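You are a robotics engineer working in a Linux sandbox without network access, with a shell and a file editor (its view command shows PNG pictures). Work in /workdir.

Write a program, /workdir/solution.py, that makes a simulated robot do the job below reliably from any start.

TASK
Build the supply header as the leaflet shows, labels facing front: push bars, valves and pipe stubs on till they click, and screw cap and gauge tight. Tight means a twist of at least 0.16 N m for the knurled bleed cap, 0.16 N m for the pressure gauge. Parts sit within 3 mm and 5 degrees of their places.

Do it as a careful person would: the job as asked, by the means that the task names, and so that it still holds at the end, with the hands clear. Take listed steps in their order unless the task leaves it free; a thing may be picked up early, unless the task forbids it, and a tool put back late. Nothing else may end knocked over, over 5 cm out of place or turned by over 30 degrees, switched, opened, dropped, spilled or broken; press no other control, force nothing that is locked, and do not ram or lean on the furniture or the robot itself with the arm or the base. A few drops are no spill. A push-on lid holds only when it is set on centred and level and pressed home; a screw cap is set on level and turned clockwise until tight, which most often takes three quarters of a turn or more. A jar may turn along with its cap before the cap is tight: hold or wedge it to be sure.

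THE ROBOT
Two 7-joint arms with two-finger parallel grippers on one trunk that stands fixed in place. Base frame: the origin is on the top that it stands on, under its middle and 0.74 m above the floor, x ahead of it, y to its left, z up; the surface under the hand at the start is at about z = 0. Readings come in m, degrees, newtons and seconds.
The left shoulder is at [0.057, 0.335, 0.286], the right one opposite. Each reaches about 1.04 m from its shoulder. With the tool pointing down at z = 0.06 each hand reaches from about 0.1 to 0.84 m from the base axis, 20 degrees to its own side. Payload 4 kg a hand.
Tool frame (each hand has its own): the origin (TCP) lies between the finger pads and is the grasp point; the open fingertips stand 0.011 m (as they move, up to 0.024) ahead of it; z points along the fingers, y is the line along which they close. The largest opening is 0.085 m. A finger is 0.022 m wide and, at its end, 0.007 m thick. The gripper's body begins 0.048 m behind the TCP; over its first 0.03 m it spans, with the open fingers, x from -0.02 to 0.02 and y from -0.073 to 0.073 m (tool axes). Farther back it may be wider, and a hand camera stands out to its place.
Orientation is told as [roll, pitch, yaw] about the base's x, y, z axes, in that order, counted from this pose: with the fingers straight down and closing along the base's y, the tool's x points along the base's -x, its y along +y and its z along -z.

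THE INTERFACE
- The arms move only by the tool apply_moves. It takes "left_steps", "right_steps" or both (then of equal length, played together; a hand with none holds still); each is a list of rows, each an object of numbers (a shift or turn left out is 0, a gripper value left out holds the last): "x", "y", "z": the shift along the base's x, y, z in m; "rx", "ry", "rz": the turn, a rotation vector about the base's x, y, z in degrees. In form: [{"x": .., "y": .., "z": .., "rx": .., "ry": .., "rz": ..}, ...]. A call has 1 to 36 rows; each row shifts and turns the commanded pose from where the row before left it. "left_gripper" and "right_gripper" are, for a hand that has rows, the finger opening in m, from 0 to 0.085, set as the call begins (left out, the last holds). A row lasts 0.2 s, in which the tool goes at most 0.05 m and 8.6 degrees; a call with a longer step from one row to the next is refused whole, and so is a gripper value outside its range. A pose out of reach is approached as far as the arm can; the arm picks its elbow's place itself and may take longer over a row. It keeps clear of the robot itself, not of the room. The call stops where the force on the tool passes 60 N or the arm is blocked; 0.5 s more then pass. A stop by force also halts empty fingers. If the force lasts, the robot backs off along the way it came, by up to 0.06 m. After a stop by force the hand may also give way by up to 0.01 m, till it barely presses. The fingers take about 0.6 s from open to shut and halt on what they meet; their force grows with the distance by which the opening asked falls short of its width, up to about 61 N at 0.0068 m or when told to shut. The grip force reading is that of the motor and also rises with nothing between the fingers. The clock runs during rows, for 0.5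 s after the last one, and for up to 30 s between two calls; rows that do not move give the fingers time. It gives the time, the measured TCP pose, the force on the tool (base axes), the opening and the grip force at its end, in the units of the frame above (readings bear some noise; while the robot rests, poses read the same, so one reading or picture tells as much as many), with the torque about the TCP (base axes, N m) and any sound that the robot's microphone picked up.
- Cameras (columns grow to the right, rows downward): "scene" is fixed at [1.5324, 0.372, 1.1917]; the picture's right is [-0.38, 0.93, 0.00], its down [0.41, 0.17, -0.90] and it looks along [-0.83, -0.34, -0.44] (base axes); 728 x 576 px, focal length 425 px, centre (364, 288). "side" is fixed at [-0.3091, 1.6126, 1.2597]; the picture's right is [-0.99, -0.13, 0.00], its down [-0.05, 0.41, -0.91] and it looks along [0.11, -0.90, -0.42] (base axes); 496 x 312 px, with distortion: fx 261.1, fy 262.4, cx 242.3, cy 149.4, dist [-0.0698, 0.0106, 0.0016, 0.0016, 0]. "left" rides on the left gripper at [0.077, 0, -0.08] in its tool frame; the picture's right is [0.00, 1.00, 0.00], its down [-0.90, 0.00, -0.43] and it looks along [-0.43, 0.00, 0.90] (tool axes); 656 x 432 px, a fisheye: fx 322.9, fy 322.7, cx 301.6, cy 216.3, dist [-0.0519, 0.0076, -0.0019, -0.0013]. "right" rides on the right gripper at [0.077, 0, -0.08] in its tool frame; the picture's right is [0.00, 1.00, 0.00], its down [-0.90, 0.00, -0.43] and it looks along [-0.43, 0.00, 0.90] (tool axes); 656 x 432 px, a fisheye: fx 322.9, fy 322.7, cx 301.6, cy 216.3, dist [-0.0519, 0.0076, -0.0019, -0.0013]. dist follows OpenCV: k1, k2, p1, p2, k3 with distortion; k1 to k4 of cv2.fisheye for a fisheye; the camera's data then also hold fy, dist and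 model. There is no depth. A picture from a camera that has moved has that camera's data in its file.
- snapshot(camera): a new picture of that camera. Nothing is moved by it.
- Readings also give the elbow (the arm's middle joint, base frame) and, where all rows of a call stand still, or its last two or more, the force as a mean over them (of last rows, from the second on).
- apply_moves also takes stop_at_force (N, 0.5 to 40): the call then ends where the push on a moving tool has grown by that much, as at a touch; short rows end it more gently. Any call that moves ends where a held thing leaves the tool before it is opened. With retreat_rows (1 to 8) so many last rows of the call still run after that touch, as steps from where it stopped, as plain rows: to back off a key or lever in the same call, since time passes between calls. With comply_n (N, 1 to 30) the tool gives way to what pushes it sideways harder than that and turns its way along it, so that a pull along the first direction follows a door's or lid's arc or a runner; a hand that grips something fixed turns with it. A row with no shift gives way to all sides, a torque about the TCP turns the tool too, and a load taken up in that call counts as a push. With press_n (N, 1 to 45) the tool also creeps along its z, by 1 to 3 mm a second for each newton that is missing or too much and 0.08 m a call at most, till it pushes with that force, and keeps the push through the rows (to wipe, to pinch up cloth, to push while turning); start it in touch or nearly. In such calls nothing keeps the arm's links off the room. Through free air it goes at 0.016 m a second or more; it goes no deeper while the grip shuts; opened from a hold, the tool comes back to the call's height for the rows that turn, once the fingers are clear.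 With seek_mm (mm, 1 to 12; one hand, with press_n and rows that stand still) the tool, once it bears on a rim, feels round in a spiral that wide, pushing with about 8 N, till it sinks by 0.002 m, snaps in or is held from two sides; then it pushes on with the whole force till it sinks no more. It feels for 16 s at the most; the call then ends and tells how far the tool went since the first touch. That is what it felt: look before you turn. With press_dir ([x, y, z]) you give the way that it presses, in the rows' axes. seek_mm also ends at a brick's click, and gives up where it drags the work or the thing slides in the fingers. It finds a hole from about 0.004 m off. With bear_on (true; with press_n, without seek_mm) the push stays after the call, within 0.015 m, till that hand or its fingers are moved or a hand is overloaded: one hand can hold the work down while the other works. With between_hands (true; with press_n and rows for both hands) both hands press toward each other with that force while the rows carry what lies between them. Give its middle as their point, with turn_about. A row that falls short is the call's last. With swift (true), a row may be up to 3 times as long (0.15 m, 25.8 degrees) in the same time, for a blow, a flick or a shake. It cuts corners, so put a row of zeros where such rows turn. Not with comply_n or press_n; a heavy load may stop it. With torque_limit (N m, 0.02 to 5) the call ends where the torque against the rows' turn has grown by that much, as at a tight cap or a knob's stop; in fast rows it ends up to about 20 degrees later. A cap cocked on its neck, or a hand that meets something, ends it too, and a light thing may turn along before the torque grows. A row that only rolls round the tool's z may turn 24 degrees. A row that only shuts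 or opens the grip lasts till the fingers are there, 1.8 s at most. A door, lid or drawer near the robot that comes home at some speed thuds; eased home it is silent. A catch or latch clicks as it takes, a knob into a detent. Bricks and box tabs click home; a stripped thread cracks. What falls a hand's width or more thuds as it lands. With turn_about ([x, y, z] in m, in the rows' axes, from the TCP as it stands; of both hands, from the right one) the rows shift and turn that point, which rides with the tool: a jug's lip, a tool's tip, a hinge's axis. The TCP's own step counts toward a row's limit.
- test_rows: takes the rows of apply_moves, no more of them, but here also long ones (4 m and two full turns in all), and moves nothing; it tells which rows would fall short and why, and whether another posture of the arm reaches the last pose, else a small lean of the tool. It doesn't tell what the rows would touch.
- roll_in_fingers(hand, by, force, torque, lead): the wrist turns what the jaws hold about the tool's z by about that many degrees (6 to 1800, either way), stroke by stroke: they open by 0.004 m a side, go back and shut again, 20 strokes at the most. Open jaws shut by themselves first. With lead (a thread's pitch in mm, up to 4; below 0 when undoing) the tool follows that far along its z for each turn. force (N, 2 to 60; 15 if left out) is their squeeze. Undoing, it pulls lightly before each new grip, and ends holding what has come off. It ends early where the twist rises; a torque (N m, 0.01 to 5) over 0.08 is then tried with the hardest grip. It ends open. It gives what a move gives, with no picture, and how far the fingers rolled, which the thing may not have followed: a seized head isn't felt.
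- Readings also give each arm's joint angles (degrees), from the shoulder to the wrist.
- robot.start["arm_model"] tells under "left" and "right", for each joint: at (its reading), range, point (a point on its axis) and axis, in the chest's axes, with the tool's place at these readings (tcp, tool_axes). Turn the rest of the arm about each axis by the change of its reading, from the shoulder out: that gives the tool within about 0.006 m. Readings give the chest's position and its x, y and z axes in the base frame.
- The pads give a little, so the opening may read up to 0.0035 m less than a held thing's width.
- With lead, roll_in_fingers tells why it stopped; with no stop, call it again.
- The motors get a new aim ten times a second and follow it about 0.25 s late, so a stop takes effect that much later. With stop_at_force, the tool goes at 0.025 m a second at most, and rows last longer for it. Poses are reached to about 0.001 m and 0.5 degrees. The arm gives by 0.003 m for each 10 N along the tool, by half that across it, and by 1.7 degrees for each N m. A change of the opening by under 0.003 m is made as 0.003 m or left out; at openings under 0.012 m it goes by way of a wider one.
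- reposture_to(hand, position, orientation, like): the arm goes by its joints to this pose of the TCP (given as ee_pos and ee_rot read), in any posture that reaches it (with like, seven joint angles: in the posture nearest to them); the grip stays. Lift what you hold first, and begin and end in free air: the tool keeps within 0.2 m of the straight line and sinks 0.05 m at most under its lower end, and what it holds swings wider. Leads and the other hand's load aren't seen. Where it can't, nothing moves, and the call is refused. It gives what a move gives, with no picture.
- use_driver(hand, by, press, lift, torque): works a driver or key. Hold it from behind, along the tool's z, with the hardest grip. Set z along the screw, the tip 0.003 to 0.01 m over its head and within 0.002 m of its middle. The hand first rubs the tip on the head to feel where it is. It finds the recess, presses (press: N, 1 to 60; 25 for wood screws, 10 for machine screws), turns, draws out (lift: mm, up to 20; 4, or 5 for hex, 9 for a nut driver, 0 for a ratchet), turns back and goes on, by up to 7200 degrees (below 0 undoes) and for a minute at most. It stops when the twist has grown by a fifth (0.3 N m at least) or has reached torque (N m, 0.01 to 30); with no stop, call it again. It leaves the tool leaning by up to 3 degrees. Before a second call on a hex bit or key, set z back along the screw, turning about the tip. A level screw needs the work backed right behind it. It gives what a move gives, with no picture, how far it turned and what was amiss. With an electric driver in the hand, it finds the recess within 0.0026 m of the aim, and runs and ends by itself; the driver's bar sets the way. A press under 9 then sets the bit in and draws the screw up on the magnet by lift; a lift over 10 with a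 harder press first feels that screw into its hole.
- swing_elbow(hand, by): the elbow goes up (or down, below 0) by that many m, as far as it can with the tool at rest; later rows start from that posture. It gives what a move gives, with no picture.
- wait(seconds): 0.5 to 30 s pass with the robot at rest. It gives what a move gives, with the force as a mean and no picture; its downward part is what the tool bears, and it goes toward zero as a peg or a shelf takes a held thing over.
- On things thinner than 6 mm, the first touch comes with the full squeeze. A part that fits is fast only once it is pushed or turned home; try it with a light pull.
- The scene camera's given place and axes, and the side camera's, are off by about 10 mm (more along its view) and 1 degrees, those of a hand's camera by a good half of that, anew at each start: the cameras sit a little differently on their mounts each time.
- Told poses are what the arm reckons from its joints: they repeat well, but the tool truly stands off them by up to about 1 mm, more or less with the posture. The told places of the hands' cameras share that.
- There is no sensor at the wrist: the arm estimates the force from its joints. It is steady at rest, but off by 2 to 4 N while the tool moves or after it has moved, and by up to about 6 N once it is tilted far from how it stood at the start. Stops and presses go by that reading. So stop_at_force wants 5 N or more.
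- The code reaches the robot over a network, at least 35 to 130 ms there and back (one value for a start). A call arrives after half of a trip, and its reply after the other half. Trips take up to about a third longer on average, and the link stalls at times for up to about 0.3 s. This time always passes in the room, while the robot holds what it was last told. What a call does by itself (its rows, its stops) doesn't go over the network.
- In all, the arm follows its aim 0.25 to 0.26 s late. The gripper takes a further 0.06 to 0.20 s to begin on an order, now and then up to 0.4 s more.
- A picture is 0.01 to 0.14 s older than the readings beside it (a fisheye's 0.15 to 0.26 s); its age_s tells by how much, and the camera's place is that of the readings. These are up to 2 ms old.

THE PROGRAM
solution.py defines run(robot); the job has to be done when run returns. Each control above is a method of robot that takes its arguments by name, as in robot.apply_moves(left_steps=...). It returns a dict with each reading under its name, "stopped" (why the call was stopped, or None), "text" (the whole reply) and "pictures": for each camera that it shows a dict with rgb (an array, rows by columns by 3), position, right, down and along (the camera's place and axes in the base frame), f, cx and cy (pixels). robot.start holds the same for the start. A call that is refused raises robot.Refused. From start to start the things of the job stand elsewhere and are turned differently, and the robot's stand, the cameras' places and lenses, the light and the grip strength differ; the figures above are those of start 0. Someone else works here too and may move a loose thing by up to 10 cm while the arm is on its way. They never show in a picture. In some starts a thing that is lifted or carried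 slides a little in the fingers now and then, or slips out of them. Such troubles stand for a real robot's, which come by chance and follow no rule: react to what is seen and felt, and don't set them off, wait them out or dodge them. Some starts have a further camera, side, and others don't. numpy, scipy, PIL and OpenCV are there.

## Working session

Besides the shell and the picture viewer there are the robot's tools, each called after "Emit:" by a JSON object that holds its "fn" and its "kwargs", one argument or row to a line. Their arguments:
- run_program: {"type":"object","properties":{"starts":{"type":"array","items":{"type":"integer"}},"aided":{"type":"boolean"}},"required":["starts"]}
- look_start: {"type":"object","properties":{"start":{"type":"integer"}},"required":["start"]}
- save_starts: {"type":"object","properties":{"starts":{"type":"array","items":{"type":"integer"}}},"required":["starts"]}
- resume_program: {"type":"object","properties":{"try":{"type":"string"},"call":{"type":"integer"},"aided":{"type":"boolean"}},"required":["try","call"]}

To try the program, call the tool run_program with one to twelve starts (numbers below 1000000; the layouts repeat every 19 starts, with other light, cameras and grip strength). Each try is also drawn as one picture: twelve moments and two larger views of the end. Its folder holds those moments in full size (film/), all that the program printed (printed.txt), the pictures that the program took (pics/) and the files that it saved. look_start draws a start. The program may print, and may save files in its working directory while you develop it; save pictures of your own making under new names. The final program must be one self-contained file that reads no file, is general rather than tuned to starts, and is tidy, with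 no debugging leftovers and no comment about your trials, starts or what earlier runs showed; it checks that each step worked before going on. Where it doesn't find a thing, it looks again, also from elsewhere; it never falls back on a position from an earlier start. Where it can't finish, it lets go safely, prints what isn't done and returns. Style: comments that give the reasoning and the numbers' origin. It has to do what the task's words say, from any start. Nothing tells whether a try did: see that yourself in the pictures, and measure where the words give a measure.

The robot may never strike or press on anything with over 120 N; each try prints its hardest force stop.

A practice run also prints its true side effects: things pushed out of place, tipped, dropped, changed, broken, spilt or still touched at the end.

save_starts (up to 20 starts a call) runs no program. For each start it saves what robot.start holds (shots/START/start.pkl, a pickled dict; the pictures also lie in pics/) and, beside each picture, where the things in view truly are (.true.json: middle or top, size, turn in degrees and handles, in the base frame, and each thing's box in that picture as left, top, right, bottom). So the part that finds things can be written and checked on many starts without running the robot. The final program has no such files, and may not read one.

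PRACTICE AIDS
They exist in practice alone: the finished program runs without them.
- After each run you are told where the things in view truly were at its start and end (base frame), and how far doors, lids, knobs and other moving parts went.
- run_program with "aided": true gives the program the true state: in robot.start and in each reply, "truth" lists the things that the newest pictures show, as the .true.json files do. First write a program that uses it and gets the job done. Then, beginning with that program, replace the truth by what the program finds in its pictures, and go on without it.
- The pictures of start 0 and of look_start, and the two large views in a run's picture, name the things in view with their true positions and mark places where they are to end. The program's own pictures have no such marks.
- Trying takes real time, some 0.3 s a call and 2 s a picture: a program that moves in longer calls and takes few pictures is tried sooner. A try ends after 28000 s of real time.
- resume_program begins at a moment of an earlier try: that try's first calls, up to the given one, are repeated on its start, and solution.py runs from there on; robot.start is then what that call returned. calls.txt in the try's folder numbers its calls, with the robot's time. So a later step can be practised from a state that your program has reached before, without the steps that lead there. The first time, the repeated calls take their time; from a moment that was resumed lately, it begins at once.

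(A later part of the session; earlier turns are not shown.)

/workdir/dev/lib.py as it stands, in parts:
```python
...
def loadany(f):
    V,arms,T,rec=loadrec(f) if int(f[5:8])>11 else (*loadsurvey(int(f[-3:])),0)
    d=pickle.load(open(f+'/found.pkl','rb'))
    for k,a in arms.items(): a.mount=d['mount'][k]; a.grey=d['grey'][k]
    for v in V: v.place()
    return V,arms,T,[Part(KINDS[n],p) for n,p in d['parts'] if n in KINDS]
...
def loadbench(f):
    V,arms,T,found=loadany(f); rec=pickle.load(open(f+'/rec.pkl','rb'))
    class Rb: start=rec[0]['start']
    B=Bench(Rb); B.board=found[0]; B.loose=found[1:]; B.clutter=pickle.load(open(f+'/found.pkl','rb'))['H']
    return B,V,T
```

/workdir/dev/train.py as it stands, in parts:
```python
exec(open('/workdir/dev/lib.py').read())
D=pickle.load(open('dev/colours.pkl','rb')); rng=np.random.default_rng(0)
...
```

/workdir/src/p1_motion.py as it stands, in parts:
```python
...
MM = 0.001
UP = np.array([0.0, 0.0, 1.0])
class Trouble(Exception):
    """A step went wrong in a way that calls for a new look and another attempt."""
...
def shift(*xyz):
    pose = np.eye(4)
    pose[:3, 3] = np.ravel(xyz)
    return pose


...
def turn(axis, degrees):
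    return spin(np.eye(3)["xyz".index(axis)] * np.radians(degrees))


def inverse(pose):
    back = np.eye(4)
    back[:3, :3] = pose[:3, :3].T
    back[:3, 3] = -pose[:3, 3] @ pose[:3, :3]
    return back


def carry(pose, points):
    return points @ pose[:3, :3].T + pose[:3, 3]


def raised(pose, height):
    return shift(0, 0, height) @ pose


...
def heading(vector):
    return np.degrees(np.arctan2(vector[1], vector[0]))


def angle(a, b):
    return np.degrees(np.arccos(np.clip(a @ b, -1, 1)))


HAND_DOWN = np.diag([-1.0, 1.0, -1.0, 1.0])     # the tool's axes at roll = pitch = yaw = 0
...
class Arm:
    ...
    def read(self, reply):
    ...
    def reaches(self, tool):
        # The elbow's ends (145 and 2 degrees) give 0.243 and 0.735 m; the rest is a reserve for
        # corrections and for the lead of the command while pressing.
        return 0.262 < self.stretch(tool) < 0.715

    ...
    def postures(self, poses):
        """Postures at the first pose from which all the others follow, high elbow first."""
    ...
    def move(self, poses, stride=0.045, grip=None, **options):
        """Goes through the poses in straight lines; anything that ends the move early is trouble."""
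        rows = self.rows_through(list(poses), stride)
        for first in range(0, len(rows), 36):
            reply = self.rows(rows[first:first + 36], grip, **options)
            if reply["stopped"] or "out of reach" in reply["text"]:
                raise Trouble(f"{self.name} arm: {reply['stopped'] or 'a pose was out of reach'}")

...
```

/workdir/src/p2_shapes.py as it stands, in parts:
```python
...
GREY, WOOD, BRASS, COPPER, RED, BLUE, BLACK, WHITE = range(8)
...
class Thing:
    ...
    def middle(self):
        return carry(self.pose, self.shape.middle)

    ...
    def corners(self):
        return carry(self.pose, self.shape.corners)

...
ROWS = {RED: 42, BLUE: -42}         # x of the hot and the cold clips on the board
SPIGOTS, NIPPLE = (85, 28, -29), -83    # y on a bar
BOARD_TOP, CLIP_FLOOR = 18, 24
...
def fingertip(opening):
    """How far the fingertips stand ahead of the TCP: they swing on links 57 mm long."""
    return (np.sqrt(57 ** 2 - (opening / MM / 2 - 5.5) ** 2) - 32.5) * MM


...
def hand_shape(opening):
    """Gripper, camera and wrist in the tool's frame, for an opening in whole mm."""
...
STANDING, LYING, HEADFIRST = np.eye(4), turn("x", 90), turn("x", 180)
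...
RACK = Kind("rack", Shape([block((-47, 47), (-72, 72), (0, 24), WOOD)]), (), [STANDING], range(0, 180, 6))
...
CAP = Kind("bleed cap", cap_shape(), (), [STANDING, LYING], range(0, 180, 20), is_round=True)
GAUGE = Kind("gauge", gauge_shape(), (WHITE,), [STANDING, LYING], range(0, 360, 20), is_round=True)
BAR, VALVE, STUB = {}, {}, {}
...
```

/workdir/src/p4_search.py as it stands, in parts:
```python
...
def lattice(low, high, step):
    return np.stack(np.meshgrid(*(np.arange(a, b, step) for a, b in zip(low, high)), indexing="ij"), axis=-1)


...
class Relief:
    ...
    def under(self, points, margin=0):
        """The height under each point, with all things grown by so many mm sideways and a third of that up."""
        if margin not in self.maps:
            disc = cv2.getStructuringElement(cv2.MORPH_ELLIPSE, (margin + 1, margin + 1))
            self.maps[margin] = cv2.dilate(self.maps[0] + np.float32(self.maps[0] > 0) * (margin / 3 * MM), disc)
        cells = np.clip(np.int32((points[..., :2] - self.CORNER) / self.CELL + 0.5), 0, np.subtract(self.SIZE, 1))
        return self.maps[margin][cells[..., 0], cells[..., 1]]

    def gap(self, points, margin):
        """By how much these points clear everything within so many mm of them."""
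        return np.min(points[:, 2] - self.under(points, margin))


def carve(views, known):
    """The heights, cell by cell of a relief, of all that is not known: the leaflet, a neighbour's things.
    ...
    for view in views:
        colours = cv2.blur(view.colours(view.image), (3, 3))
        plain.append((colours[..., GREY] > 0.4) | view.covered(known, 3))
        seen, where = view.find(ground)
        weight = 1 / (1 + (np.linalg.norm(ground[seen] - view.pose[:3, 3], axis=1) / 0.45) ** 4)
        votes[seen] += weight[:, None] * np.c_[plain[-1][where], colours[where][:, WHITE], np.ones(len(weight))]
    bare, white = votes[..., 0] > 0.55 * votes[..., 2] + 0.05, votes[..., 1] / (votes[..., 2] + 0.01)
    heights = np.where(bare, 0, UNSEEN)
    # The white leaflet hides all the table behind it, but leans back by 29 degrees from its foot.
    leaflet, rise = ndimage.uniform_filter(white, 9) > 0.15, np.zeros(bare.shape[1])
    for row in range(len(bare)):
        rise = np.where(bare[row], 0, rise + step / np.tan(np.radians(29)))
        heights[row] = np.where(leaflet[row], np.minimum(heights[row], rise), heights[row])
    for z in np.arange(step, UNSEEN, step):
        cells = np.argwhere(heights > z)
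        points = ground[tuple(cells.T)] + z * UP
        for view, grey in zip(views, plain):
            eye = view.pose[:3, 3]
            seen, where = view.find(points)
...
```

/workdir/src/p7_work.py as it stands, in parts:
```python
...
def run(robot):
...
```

```bash
cd /workdir; cp -r src /tmp/src_014; cat > src/p6_plan.py <<'E'


# ----------------------------------------------------------------------------------------------
# Grasps, and the way from where a part rests to its seat
# ----------------------------------------------------------------------------------------------

HOVER = 0.08    # this far above a grasp the fingertips clear the tallest part, and the camera sees it well
DETOUR = 6      # the cost of setting a part down on the way: worth it to avoid a tight squeeze at both ends
FIT, SET_DOWN, TIP_UP = range(3)


class Grasp:
    """A way to hold a part. It is firm if the part can be pushed or screwed home in it.

    The fingers close level across the part's z axis and reach depth mm beyond the pivot; the hand is
    tilted about the line along which they close.
    """

    def __init__(self, kind, pivot, depth, azimuth, tilt, firm=False, frame=STANDING):
        tips = (frame @ shift(np.multiply(pivot, MM)) @ turn("z", azimuth) @ turn("y", tilt) @ HAND_DOWN
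                @ shift(0, 0, depth * MM))
        points = carry(inverse(tips), np.vstack([solid.points for solid in kind.shape.solids]))
        # What lies between the pads (22 x 38 mm) decides the width, a valve's handle too.
        between_pads = ((np.abs(points[:, 0]) < 12 * MM) & (points[:, 2] < 0.5 * MM) & (points[:, 2] > -38 * MM)
                        & (np.abs(points[:, 1]) < 25 * MM))
        low, high = points[between_pads, 1].min(), points[between_pads, 1].max()
        self.width, self.opening = high - low, high - low + 12 * MM
        self.pose = tips @ shift(0, (low + high) / 2, -fingertip(self.width))
        self.hand = hand_shape(round(self.opening / MM))
        self.firm = firm and abs(low + high) < MM
        points = carry(inverse(self.pose), kind.shape.skin)
        self.clear = not any((points @ solid.planes[:, :3].T + solid.planes[:, 3] < MM).all(axis=1).any()
                             for solid in self.hand.solids)
        # A valve's turn is measured best with its handle on the camera's side.
        self.cost = 1.5 * (kind in VALVE.values() and self.pose[0, 0] > 0)


def deepest(height, lean):
    """How far leaning fingers may reach beyond a point at this height, and stay 2.5 mm off the top."""
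    return (height - 2.5 - 11 * abs(np.sin(np.radians(lean)))) / np.cos(np.radians(lean))


@functools.cache
def grasps(kind):
    """All the grasps in which a part of this kind can be carried."""
    found = []
    if kind in BAR.values():
        # Between the two middle spigots, which is at its centre of mass: as it stands, and on either side.
        for azimuth, tilt in itertools.product((90, 270), (0, 15, -15, 30, -30)):
            found.append(Grasp(kind, (0, 0, 16), deepest(15, tilt), azimuth, tilt, firm=True))
            found += [Grasp(kind, (0, 0, 3), deepest(15, tilt), azimuth, tilt,
                            frame=shift(0, 0, 13 * MM) @ turn("y", side)) for side in (90, -90)]
    else:
        # From above. A valve is taken by both collars if there is room, since it then can't cock in
        # the fingers; beside the gauge there may be room for no more than the fingertips.
        if kind in VALVE.values():
            pivot, depths, tilts = 42, (25, 21, 9, 4), range(-30, 31, 15)
            azimuths = [side + aside for side in (0, 180) for aside in range(-30, 31, 15)]
        elif kind in STUB.values():
            pivot, depths, tilts, azimuths = 56, (19,), range(-30, 31, 10), (0,)
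        else:
            pivot, depths, tilts, azimuths = (9, (7,), (0,), (0,)) if kind is CAP else (26, (11,), (0,), (0,))
        for depth, azimuth, tilt in itertools.product(depths, azimuths, tilts):
            found.append(Grasp(kind, (0, 0, pivot), depth, azimuth, tilt, firm=True))
            found[-1].cost += (depths[0] - depth) ** 2 / 120
        # From the side or aslant, as it can be held while it lies; a valve then has its handle under a pad.
        length, radius = kind.shape.corners[:, 2].max() / MM, kind.shape.corners[:, 1].max() / MM
        azimuths = (0,) if kind.round else (68, 112, 248, 292)
        for azimuth, tilt, side in itertools.product(azimuths, (30, 45, 60, 90, 120, 135), (1, -1)):
            pivot = length / 2 + min(8.5, length / 4) * np.cos(np.radians(tilt))
            found.append(Grasp(kind, (0, 0, pivot), deepest(radius, 90 - tilt), azimuth, side * tilt))
    return [grasp for grasp in found if grasp.clear]


def crowding(relief, points):
    """What it costs to have these points of the hand there: the nearer to other things, the more."""
    if relief.gap(points, 2) < 0.5 * MM:
        return np.inf
    return sum(cost for margin, cost in ((6, 3), (12, 1), (24, 0.5)) if relief.gap(points, margin) < 0.5 * MM)


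def effort(arm, tool):
    """What it costs an arm to come down to this pose.

    An arm is stiffest in the middle of its reach, and its wrist has the most room to either side
    with the hand turned toward its own shoulder.
    """
    if not (arm.reaches(tool) and arm.reaches(raised(tool, HOVER))):
        return np.inf
    stretch, outward = arm.stretch(tool), heading(-tool[:3, 0]) - arm.azimuth(tool[:3, 3])
    return 10 * max(0, stretch - 0.6) + 20 * max(0, 0.3 - stretch) + 0.2 * np.cos(np.radians(outward)) + 0.2


class Place:
    """A pose of a part, with the cost and the tool's pose for holding it there by each arm and grasp."""

    def __init__(self, kind, pose, arms, relief, is_seat=False):
        self.pose, self.is_seat = pose, is_seat
        self.costs, self.tools = np.full((len(arms), len(grasps(kind))), np.inf), {}
        spins = [pose @ turn("z", spun) for spun in (range(0, 360, 15) if kind.round else (0,))]
        for (g, grasp), spun in itertools.product(enumerate(grasps(kind)), spins):
            tool = spun @ grasp.pose
            # The fingers close level, so that they come down on either side of the part.
            if abs(tool[2, 1]) > 0.1 or tool[2, 2] > -0.45 or (is_seat and not grasp.firm):
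                continue
            efforts = [effort(arm, tool) for arm in arms]
            if min(efforts) == np.inf:
                continue
            room, lean = crowding(relief, carry(tool, grasp.hand.skin)), (angle(tool[:3, 2], -UP) / 30) ** 2
            # At a seat the neighbours are known to 1 mm and fixed, but an upright hand pushes
            # straightest, and a camera at the front sees the valves' handles.
            cost = 0.4 * room + 2 * lean + 0.3 * (1 + tool[0, 0]) if is_seat else room + lean
            for a in np.flatnonzero(np.add(efforts, cost) < self.costs[:, g]):
                self.costs[a, g], self.tools[a, g] = efforts[a] + cost, tool


def free_places(kind, bench, relief, counts):
    """So many poses for each of a kind's rests, on the table or the board and with room all round."""
    y = bench.board.middle[1]
    spots = lattice((0.13, y - 0.34, 0), (0.46, y + 0.35, MM), 0.02).reshape(-1, 3)
    spots[:, 2] = relief.under(spots)
    spots = spots[(spots[:, 2] < (BOARD_TOP + 1) * MM) & (relief.under(spots, 24) < spots[:, 2] + 9 * MM)]
    places = []
    for rest, count in zip(kind.rests, counts):
        skin, fitting = carry(rest, kind.shape.skin[::3]), []
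        for index in np.random.default_rng(0).permutation(len(spots) * 12)[:3000]:
            if len(fitting) == count:
                break
            pose = shift(spots[index // 12]) @ turn("z", 30 * (index % 12))
            points, top = carry(pose, skin), pose[2, 3]
            if (np.abs(relief.under(points) - top).max() < MM and relief.under(points, 12).max() < top + 5 * MM
                    and points[:, 2].min() > top - MM):
                fitting.append(pose @ rest)
        places += [Place(kind, pose, bench.arms, relief) for pose in fitting]
    return places


class Move:
    """One arm takes a part in one grasp, and brings it through these poses of the tool to the goal."""

    def __init__(self, how, cost, part, arm, grasp, tools, goal):
        self.how, self.cost, self.part, self.arm, self.grasp = how, cost, part, arm, grasp
        self.tools, self.origin, self.goal = tools, part.pose, goal

    def possible(self):
        runs = [self.tools] if self.how == TIP_UP else [[tool] for tool in self.tools]
        return all(self.arm.postures([raised(run[0], HOVER)] + run) for run in runs)


def carries(part, here, places, onward, bench):
    """For each arm and grasp, the best of the moves to these places, from which going on costs onward."""
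    moves = []
    for (a, arm), (g, grasp) in itertools.product(enumerate(bench.arms), enumerate(grasps(part.kind))):
        costs = np.add(onward, [place.costs[a, g] for place in places]) + here.costs[a, g]
        for p in np.argsort(costs)[:3]:
            if costs[p] < np.inf:
                # Changing arms takes some ten seconds.
                moves.append(Move(FIT if places[p].is_seat else SET_DOWN, costs[p] + grasp.cost + 0.3 * arm.parked,
                                  part, arm, grasp, [here.tools[a, g], places[p].tools[a, g]], places[p].pose))
    return moves


def ways_to_seat(part, seat, bench, via_table):
    """The first moves of ways to the seat, which may lead over up to three places on the table."""
    kind, relief = part.kind, bench.relief(but=part)
    places = [Place(kind, seat, bench.arms, relief, is_seat=True)]
    if via_table:
        places += free_places(kind, bench, relief, (60, 0, 30) if kind in STUB.values() else
                              (60, 30) if kind.round else (150, 40, 40) if kind in VALVE.values() else (100,))
    costs = np.array([place.costs + [grasp.cost for grasp in grasps(kind)] for place in places])
    onward = np.r_[0, np.full(len(places) - 1, np.inf)]
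    for _ in range(3):
        arrival = (costs + onward[:, None, None]).min(axis=0)
        onward[1:] = (costs[1:] + arrival).min(axis=(1, 2), initial=np.inf) + DETOUR
    return carries(part, Place(kind, part.pose, bench.arms, relief), places, onward, bench)


@functools.cache
def spigot_grasps(kind, tilt):
    # 43 mm up and 4 mm deep, leaning fingertips stay clear of both the spigot's collar and the table.
    return [Grasp(kind, (0, y, 43), 4, azimuth, tilt * side)
            for y in SPIGOTS[1:] for azimuth, side in ((0, 1), (180, -1))]


def tippings(part, pose, bench, relief):
    """Moves that roll a bar, lying at this pose, upright over its lower edge.

    Only a spigot can be held all the way, and in that grip the bar's 4 N would swing it round, so the
    edge stays 1.5 mm over the table. From 49 degrees on, the bar falls upright by itself; 65 are the
    least that leave a reserve. Drawing the edge along by up to the bar's width saves room.
    """
    side, moves = np.sign(pose[2, 0]), []
    edge = shift(-13 * side * MM, 0, 0)

    def rolled(degrees, drawn):
        return shift(drawn * pose[:3, 2]) @ pose @ edge @ turn("y", side * degrees) @ inverse(edge)

    for roll, drawn in itertools.product((90, 77, 65), (0, 13 * MM, 26 * MM)):
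        way = [pose] + [raised(rolled(share * roll, share * drawn), 1.5 * MM) for share in np.linspace(0, 1, 21)[1:]]
        goal = rolled(90, drawn)
        swept = np.vstack([carry(raised(there, MM), part.shape.skin) for there in (way[10], way[-1], goal)])
        cost = crowding(relief, swept) + (90 - roll) / 15 + drawn / 0.02
        for lean in {roll - 45, roll // 2, 45} if cost < np.inf else ():
            for grasp, arm in itertools.product(spigot_grasps(part.kind, side * (90 - lean)), bench.arms):
                tools = [there @ grasp.pose for there in way]
                total = cost + max(effort(arm, tool) for tool in tools[::10])
                if total < np.inf:
                    total += crowding(relief, np.vstack([carry(tool, grasp.hand.skin) for tool in tools[::10]]))
                    moves.append(Move(TIP_UP, total, part, arm, grasp, tools, goal))
    return [move for move in moves if move.cost < np.inf]


def ways_upright(part, bench, via_table):
    """For a bar on its side: tip it up where it lies, or first carry it to where there is more room."""
    relief = bench.relief(but=part)
    moves = tippings(part, part.pose, bench, relief)
    if via_table:
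        places = free_places(part.kind, bench, relief, (0, 40, 40))
        onward = [min((move.cost for move in tippings(part, place.pose, bench, relief)), default=np.inf) + DETOUR
                  for place in places]
        moves += carries(part, Place(part.kind, part.pose, bench.arms, relief), places, onward, bench)
    return moves


def on_seat(part, seat):
    return np.linalg.norm((part.pose - seat)[:2, 3]) < 5 * MM and part.pose[2, 2] > 0.9


def choose_move(kind, seat, bench):
    """The first move for whichever loose part of this kind gets to the seat most easily."""
    parts = [part for part in bench.loose if part.kind is kind]
    if not parts:
        raise Trouble(f"no {kind.name} is to be seen")
    for via_table in (False, True):
        moves = []
        for part in [part for part in parts if on_seat(part, seat)] or parts:
            if kind in BAR.values() and part.pose[2, 2] < 0.5:
                moves += ways_upright(part, bench, via_table)
            else:
                moves += ways_to_seat(part, seat, bench, via_table)
        best = next(filter(Move.possible, sorted(moves, key=lambda move: move.cost)[:40]), None)
        if best and (via_table or best.cost < 2 * DETOUR):
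            return best
    raise Trouble(f"no {kind.name} can be got to its seat")
E
cat > /tmp/t16.py <<'E'
exec(open('/workdir/dev/lib.py').read())
if len(sys.argv)==1:
  for k in (BAR[RED],VALVE[RED],STUB[RED],CAP,GAUGE): print(k.name,len(grasps(k)),sum(g.firm for g in grasps(k)),sorted({round(g.width*1e3,1) for g in grasps(k)}),len(grasps(k)[0].hand.skin))
  for t in (45,52,58,70,-45,-70): print(t,[(g.clear,round(g.width*1e3,1)) for g in spigot_grasps(BAR[RED],t)])
for f in sys.argv[1:]:
    B,V,T=loadbench(f); t0=time.time(); b=B.board.pose
    bar={h:b@shift(ROWS[h]*MM,0,.024) for h in ROWS}
    steps=[(BAR[h],bar[h]) for h in ROWS]+[(GAUGE,bar[BLUE]@shift(0,-.083,.0315)),(CAP,bar[RED]@shift(0,-.083,.0315))]
    for h in ROWS: steps+=[(VALVE[h],bar[h]@shift(0,y*MM,.031)) for y in SPIGOTS[::-1]]+[(STUB[h],bar[h]@shift(0,y*MM,.0656)) for y in SPIGOTS[::-1]]
    o=[]
    for k,seat in steps:
        for i in range(5):
            try: m=choose_move(k,seat,B)
            except Trouble as e: o.append('!!'+str(e)); break
            m.part.pose=m.goal
            for a in B.arms: a.parked=a is not m.arm
            l=[round(angle(t[:3,2],-UP)) for t in (m.tools[0],m.tools[-1])]
            tip=carry(m.grasp.pose,np.array([0,0,.024]))[2]*1e3
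            o.append(f"{k.name.split()[-1][0]}{m.arm.name[0].upper()}{m.cost:.0f}"+(f"/{l[0]}" if l[0] else '')+(f"t{tip:.0f}" if k in VALVE.values() else '')+('' if m.how==FIT else f"/{l[1]}{'->' if m.how==SET_DOWN else '=TIP>'}{(m.part.middle*100).round().astype(int).tolist()}".replace(' ','')))
            if m.how==FIT: B.loose.remove(m.part); B.fitted.append(m.part); break
    print(f[-3:],round(b[1,3],2),round(time.time()-t0),' '.join(o),flush=True)
E
export OMP_NUM_THREADS=1 OPENBLAS_NUM_THREADS=1; python3 /tmp/t16.py; ls runs/013_start*/found.pkl runs/014*/found.pkl; (python3 /tmp/t16.py runs/013_start11[4-9] & python3 /tmp/t16.py runs/013_start12[0-5]; wait)
```

```text
red bar 30 10 [np.float64(26.2)] 852
red valve 248 184 [np.float64(26.9), np.float64(27.0), np.float64(28.7), np.float64(35.7)] 872
red stub 19 7 [np.float64(14.9), np.float64(16.7)] 864
bleed cap 13 1 [np.float64(27.8)] 874
gauge 13 1 [np.float64(41.6)] 886
45 [(True, np.float64(15.1)), (True, np.float64(15.1)), (True, np.float64(15.1)), (True, np.float64(15.1))]
52 [(True, np.float64(15.1)), (True, np.float64(15.1)), (True, np.float64(15.1)), (True, np.float64(15.1))]
58 [(True, np.float64(15.1)), (True, np.float64(15.1)), (True, np.float64(15.1)), (True, np.float64(15.1))]
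70 [(True, np.float64(15.1)), (True, np.float64(15.1)), (True, np.float64(15.1)), (True, np.float64(15.1))]
-45 [(True, np.float64(15.1)), (True, np.float64(15.1)), (True, np.float64(15.1)), (True, np.float64(15.1))]
-70 [(True, np.float64(15.1)), (True, np.float64(15.1)), (True, np.float64(15.1)), (True, np.float64(15.1))]
runs/013_start114/found.pkl
runs/013_start115/found.pkl
runs/013_start116/found.pkl
runs/013_start117/found.pkl
runs/013_start118/found.pkl
runs/013_start119/found.pkl
runs/013_start120/found.pkl
runs/013_start121/found.pkl
runs/013_start122/found.pkl
runs/013_start123/found.pkl
runs/013_start124/found.pkl
runs/014_start118/found.pkl
114 0.3 22 bL2/15 bR8/30 gR2 cR1 vL3t17 vL2t21 vL2t17 sL1 sL1/10 sL2/20 vL6/15t33 vL6/15t33 vL22/30t26/30->[39,50,1] vL14/45t29/45->[43,50,3] vL2/15t22 sR1/10 sR1/10 sR2/20
115 0.4 4 bL2 bR3/15 gR1 cL2 vL2t17 vL3t17 vL1t17 sL1/10 sL2/10 sL2/20 vL6/15t33 vL3/15t22 vL3/15t22 sR2/10 sR3/20 sL4/30
120 0.1 30 bL7/0->[41,42,1] bL1/32/45=TIP>[43,45,3] bL0 bR8/30 gL1 cL1 vL3/15t18 vL10/30t31/30->[35,-12,3] vL1t17 vL2t17 sL1 sL1 sL0 vR6t33 vL3/15t22 vL7/30t34 sL0 sL0 sL1
116 0.4 8 bL12/0->[45,74,1] bL4/20/45=TIP>[44,74,3] bL2 bR2/15 gR1 cL2 vL2t17 vL2t17 vL1t17 sL1 sL1/10 sL1/10 vL6/15t38 vL2/15t22 vL2/15t22 sL1/10 sL2/20 sL2/20
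117 0.3 11 bL2/15 bR2/15 gR2 cR1 vL2t17 vL2t17 vL2t17 sL1 sL1 sL0 vL5/15t33 vL7/30t20 !!no blue valve can be got to its seat sR1/10 sR1/10 sL2/10
118 0.3 4 bL3 bR3 gR1 cR1 vL2t21 vL2t21 vL3t21 sL1 sL2/10 sL3/20 vL6/15t33 vL3/15t22 vL3/15t22 sR1/10 sR1/10 sL2/10
119 0.4 4 bL2 bR2/15 gR1 cL2 vL2t21 vL2t17 vL1t17 sL1 sL1/10 sL1/10 vL6/15t33 vL2/15t22 vL5/15t33 sL1/10 sL1/10 sL2/20
121 0.3 30 bL2/15 bR2/15 gR0 cR5 vL2t17 vL2t21 vL2t17 sL1 sL0 sL1/10 vL6/15t33 vR15/30t28/60->[41,6,3] vR2t17 vL21t27/0->[33,60,1] vL13/45t29/45->[45,32,3] vL2/15t22 sR1/10 sR1/10 sL2/10
122 0.1 16 bL0 !!no blue bar can be got to its seat gL1 cL1 vL2t17 vL2t17 vL18t27/0->[35,38,1] vL12/45t29/45->[37,-14,3] vR1t17 sL1 sL1 sL0 vL7/15t33 vL3/15t22 vR4/15t22 sL1 sL0 sL1
123 0.4 15 bL1 bR2/15 gR1 cL2 vL2t17 vL1t17 vL3t17 sL1 sL1 sL1/10 vL6/15t33 vL2/15t22 vL21/30t26/30->[31,66,1] vL13/45t29/45->[43,58,3] vL2/15t22 sL1/10 sL1/10 sL1/10
124 0.1 13 bL1 bL11/0->[13,-16,1] bL3/32/45=TIP>[14,-15,3] bL1 gR1 cR1 vL2t17 vL1t17 vL2t17 sL1 sL0 sL1 vR6/15t33 vR3/15t22 vR5t17 sL1 sL0 sL1Traceback (most recent call last):
  File "/tmp/t16.py", line 6, in <module>
    B,V,T=loadbench(f); t0=time.time(); b=B.board.pose
          ~~~~~~~~~^^^
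  File "<string>", line 86, in loadbench
  File "<string>", line 71, in loadany
FileNotFoundError: [Errno 2] No such file or directory: 'runs/013_start125/found.pkl'
```

```bash
cd /workdir; wc -l src/*.py; cat /tmp/t13.py | head -40; cat /tmp/t8.py | head -60
```

```text
  324 src/p1_motion.py
  233 src/p2_shapes.py
  211 src/p3_vision.py
  226 src/p4_search.py
  108 src/p5_bench.py
  244 src/p6_plan.py
  254 src/p7_work.py
 1600 total
exec(open('/workdir/dev/lib.py').read())
ims=[]
for f in sys.argv[1:]:
    V,arms,T,found=loadany(f); H=pickle.load(open(f+'/found.pkl','rb'))['H']; R=Relief(found,H).maps[0]
    j=int((found[0].pose[1,3]+.9)/.002); R=R[130:500,j-330:j+330][::-1,::-1]
    im=cv2.applyColorMap(np.uint8(np.clip(R/.29,0,1)**.7*255),cv2.COLORMAP_TURBO)[...,::-1].copy(); cv2.putText(im,f[-3:],(4,20),0,.7,(255,255,255),2); ims.append(im)
save('/tmp/a.png',np.vstack([np.hstack(ims[i:i+2]) for i in range(0,len(ims),2)]))
exec(open('/workdir/dev/lib.py').read())
import os
for f in sys.argv[1:]:
    L=[]
    def P(*a): L.append(a)
    V,arms,T,rec=loadrec(f) if int(f[5:8])>11 else (*loadsurvey(int(f[-3:])),0); t0=time.time(); V=V[:12]
    balance(V)
    board=search(Cloud(V,(0.05,-0.5,0),(0.55,0.9,0.05),0.006),V,[BOARD],[])[0]
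    calibrate([board],V,(12,8,4,2,2)); y=board.pose[1,3]; t1=time.time()
    c=Cloud(V,(0.03,y-.5,0),(0.55,y+.5,0.08),0.0035); t2=time.time()
    known=[board]
    for k in ([RACK],list(BAR.values()),list(VALVE.values())*3,[GAUGE],list(STUB.values())*3,[CAP]):
        known+=search(c,V,k,known)
    t3=time.time()
    m0=[a.mount.copy() for a in arms.values()]; calibrate(known,V,(3,2)); t4=time.time()
    H=carve(V,known); t5=time.time()
    r=compare(known,T); bad=[x for x in r if isinstance(x,str) or x[1]>2 or abs(x[2])>3 or abs(x[3])>3]
    acc=[(a[1],*a[3]) for a in L]; low={}
    for n,x,y in acc: n=n.split()[-1]; low.setdefault(n,[]).append((x,y))
    print(f[-3:],'t',np.diff([t0,t1,t2,t3,t4,t5]).round().astype(int),[x if isinstance(x,str) else tuple(map(str,x)) for x in bad],' '.join(f'{n}{len(v)}:{np.min(v,0)[0]}/{np.min(v,0)[1]}' for n,v in low.items()),flush=True)
    pickle.dump(dict(parts=[(p.kind.name,p.pose) for p in known],mount={k:a.mount for k,a in arms.items()},grey={k:a.grey for k,a in arms.items()},H=H),open(f+'/found.pkl','wb'))
```

```bash
cd /workdir; export OMP_NUM_THREADS=1 OPENBLAS_NUM_THREADS=1; python3 /tmp/t13.py runs/013_start122 runs/013_start117 runs/013_start116 runs/013_start120 runs/013_start124 runs/013_start114
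```

```text
(no output)
```

View /tmp/a.png

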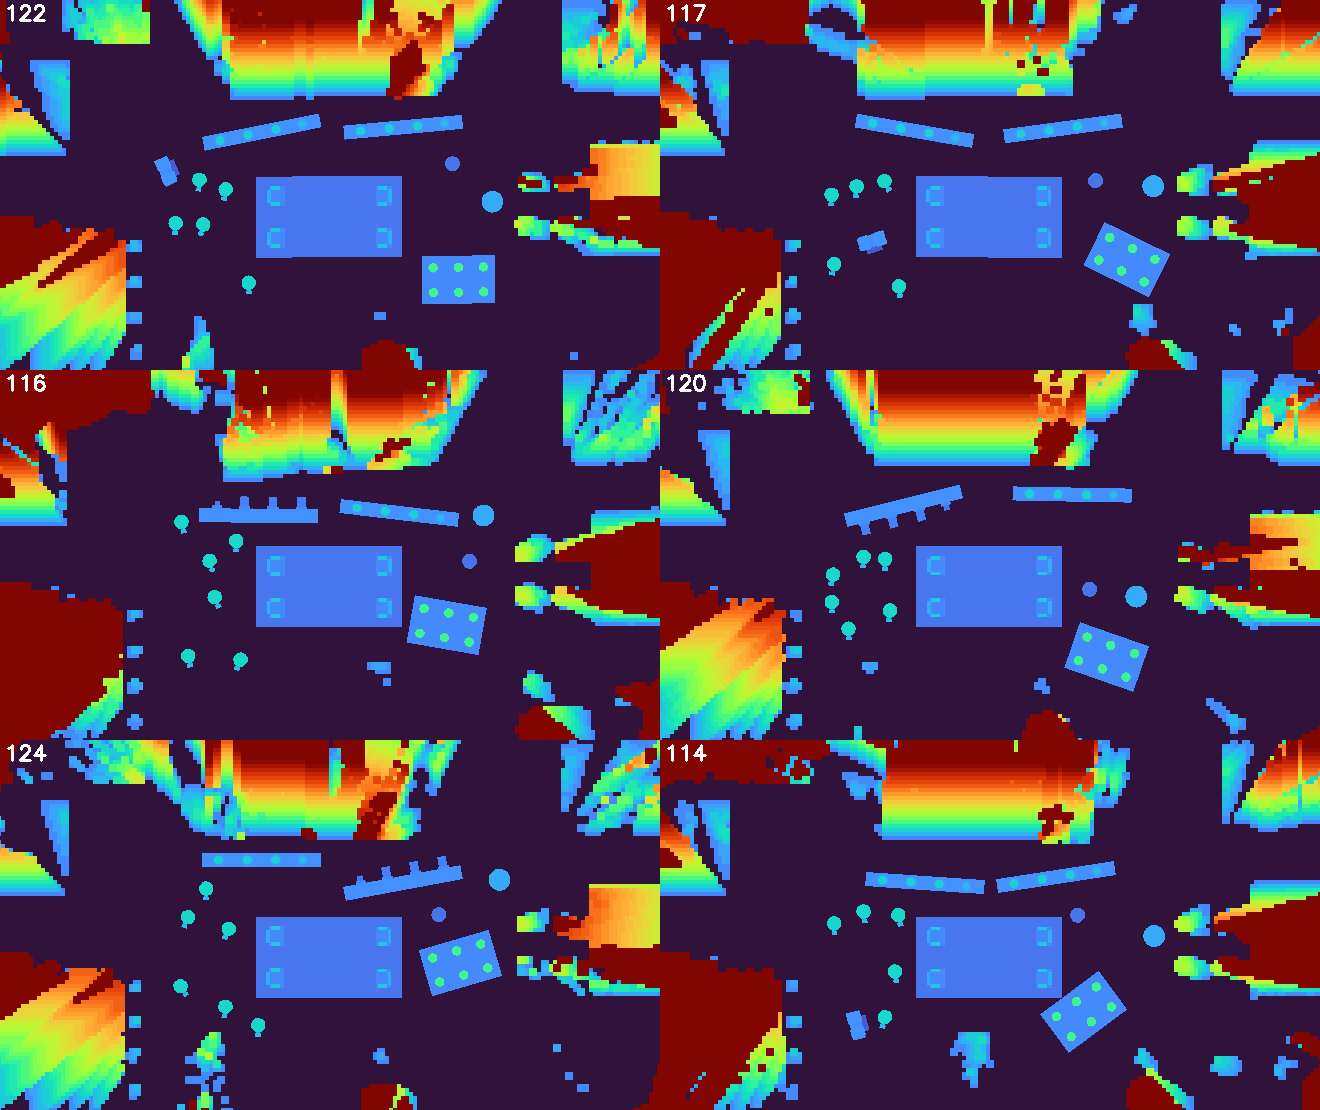

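```bash
cd /workdir; export OMP_NUM_THREADS=1 OPENBLAS_NUM_THREADS=1; python3 - <<'E'
import re
s=open('src/p4_search.py').read()
s=s.replace("""    # The white leaflet hides all the table behind it, but leans back by 29 degrees from its foot.
    leaflet, rise = ndimage.uniform_filter(white, 9) > 0.15, np.zeros(bare.shape[1])
""","""    # The leaflet hides all the table behind it, but leans back by 29 degrees from its foot. It is
    # white but for its prints, which the closing (by 25 cells, 0.2 m) takes in.
    leaflet, rise = ndimage.grey_closing(ndimage.uniform_filter(white, 9), (9, 25)) > 0.12, np.zeros(bare.shape[1])
""")
open('src/p4_search.py','w').write(s)
E
cat > /tmp/t18.py <<'E'
exec(open('/workdir/dev/lib.py').read())
for f in sys.argv[1:]:
    V,arms,T,found=loadany(f); d=pickle.load(open(f+'/found.pkl','rb')); d['H']=carve(V[:12],found); pickle.dump(d,open(f+'/found.pkl','wb'))
E
(python3 /tmp/t18.py runs/013_start11[4-9] & python3 /tmp/t18.py runs/013_start12[0-4]; wait); python3 /tmp/t13.py runs/013_start122 runs/013_start117 runs/013_start116 runs/013_start120 runs/013_start124 runs/013_start114
cat > /tmp/t19.py <<'E'
exec(open('/workdir/dev/lib.py').read())
B,V,T=loadbench('runs/013_start117')
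p=[p for p in B.loose if p.kind is VALVE[BLUE] and p.pose[2,2]<.5][0]
B.loose=[q for q in B.loose if q is p or q.kind is RACK or q.kind is STUB[BLUE]]
print(p.pose.round(2)); R=B.relief(but=p)
for g in grasps(p.kind):
    tool=p.pose@g.pose
    if abs(tool[2,1])<.1 and tool[2,2]<-.45: print(tool[:3,2].round(2),tool[:3,0].round(1),[round(a.stretch(tool),3) for a in B.arms],[round(a.stretch(raised(tool,HOVER)),3) for a in B.arms],crowding(R,carry(tool,g.hand.skin)),len(B.arms[1].postures([raised(tool,HOVER),tool])))
print(B.arms[0].shoulder,B.arms[0].wrist,np.degrees(B.arms[0].low),np.degrees(B.arms[0].high))
E
python3 /tmp/t19.py
```

```text
[[ 0.89  0.36 -0.29  0.22]
 [ 0.27  0.11  0.96  0.51]
 [ 0.37 -0.93 -0.    0.01]
 [ 0.    0.    0.    1.  ]]
[ 0.25 -0.83 -0.5 ] [ 0.1 -0.5  0.9] [np.float64(1.153), np.float64(0.496)] [np.float64(1.148), np.float64(0.485)] inf 9
[ 0.2  -0.68 -0.71] [ 0.2 -0.7  0.7] [np.float64(1.097), np.float64(0.437)] [np.float64(1.097), np.float64(0.437)] inf 9
[ 0.14 -0.48 -0.87] [ 0.2 -0.8  0.5] [np.float64(1.031), np.float64(0.375)] [np.float64(1.035), np.float64(0.385)] inf 9
[-0. -0. -1.] [ 0.3 -1.   0. ] [np.float64(0.879), np.float64(0.257)] [np.float64(0.887), np.float64(0.284)] 0 9
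[-0.14  0.48 -0.87] [ 0.2 -0.8 -0.5] [np.float64(0.732), np.float64(0.208)] [np.float64(0.737), np.float64(0.227)] 1.5 0
[-0.2   0.68 -0.71] [ 0.2 -0.7 -0.7] [np.float64(0.674), np.float64(0.23)] [np.float64(0.674), np.float64(0.23)] inf 0
[ 0.25 -0.83 -0.5 ] [-0.1  0.5 -0.9] [np.float64(1.153), np.float64(0.496)] [np.float64(1.148), np.float64(0.485)] inf 9
[ 0.2  -0.68 -0.71] [-0.2  0.7 -0.7] [np.float64(1.097), np.float64(0.437)] [np.float64(1.097), np.float64(0.437)] inf 9
[ 0.14 -0.48 -0.87] [-0.2  0.8 -0.5] [np.float64(1.031), np.float64(0.375)] [np.float64(1.035), np.float64(0.385)] inf 9
[-0. -0. -1.] [-0.3  1.  -0. ] [np.float64(0.879), np.float64(0.257)] [np.float64(0.887), np.float64(0.284)] 0 9
[-0.14  0.48 -0.87] [-0.2  0.8  0.5] [np.float64(0.732), np.float64(0.208)] [np.float64(0.737), np.float64(0.227)] 0 0
[-0.2   0.68 -0.71] [-0.2  0.7  0.7] [np.float64(0.674), np.float64(0.23)] [np.float64(0.674), np.float64(0.23)] 4.5 0
[ 0.06423334 -0.33321284  0.2859    ] 0.30960083329322285 [-175. -126. -175.    2. -175. -117. -175.] [175. 126. 175. 145. 175. 117. 175.]
```

View /tmp/a.png

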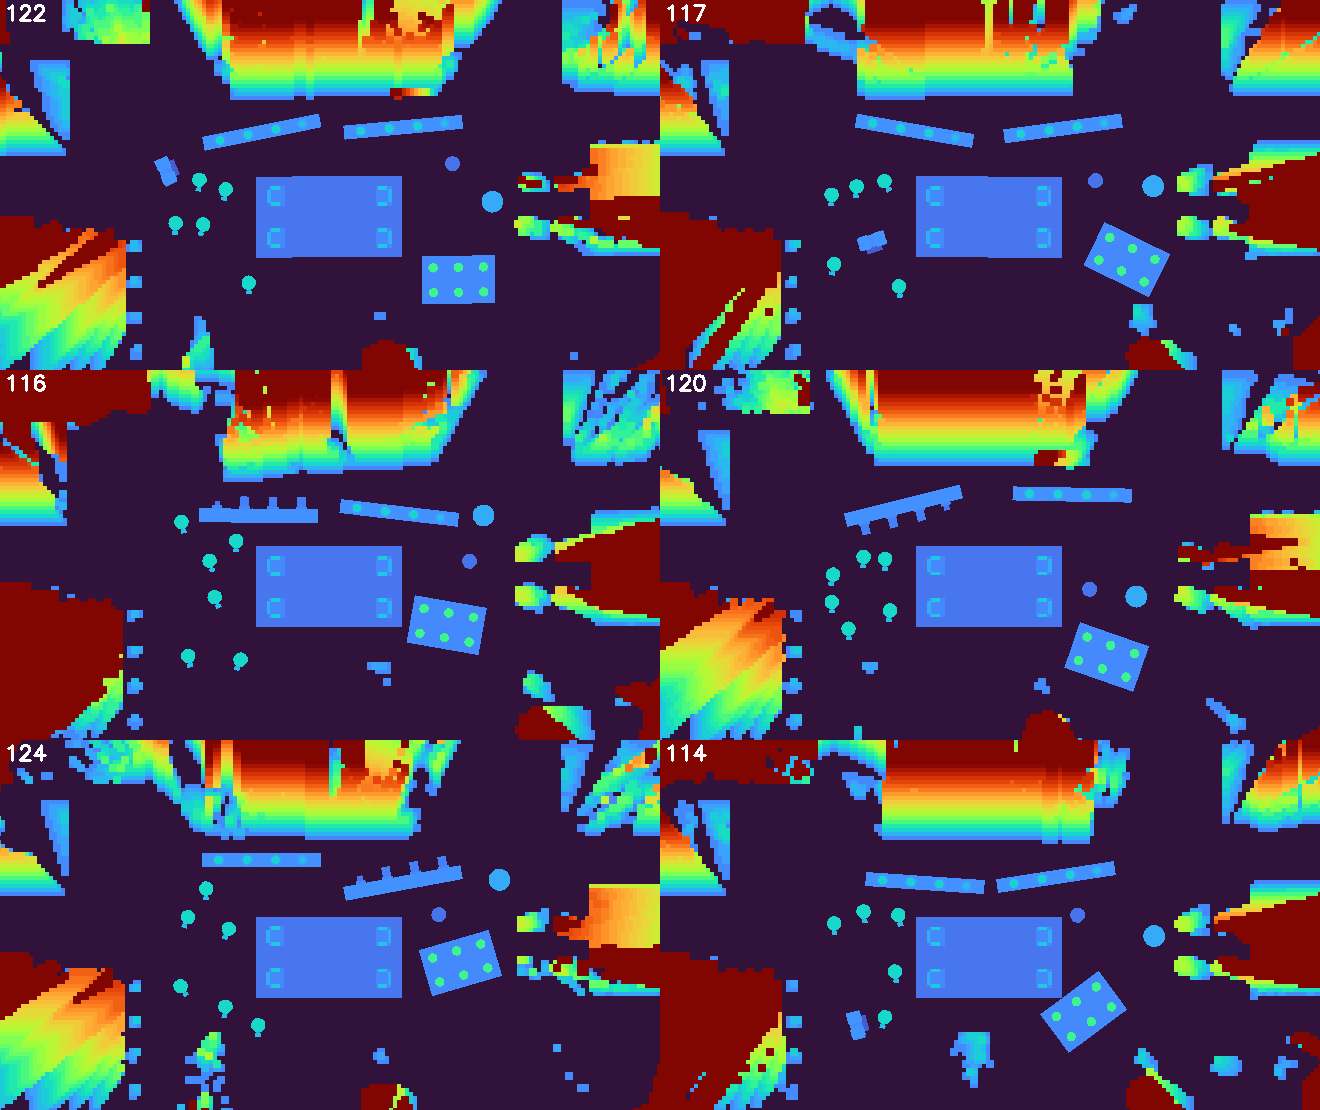

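```bash
cd /workdir; ls runs/013_start117/pics | head -20; python3 - <<'E'
import cv2,glob,numpy as np
fs=sorted(glob.glob('/workdir/runs/013_start117/pics/*.png'))
fs=[f for f in fs if '/000_' not in f]
ims=[cv2.resize(cv2.imread(f),(438,288)) for f in fs[:12]]
cv2.imwrite('/tmp/a.png',np.vstack([np.hstack(ims[i:i+3]) for i in range(0,12,3)]))
E
```

```text
000_left.json
000_left.png
000_right.json
000_right.png
000_scene.json
000_scene.png
000_side.json
000_side.png
007_right.json
007_right.png
011_right.json
011_right.png
016_right.json
016_right.png
020_right.json
020_right.png
025_right.json
025_right.png
029_right.json
029_right.png
```

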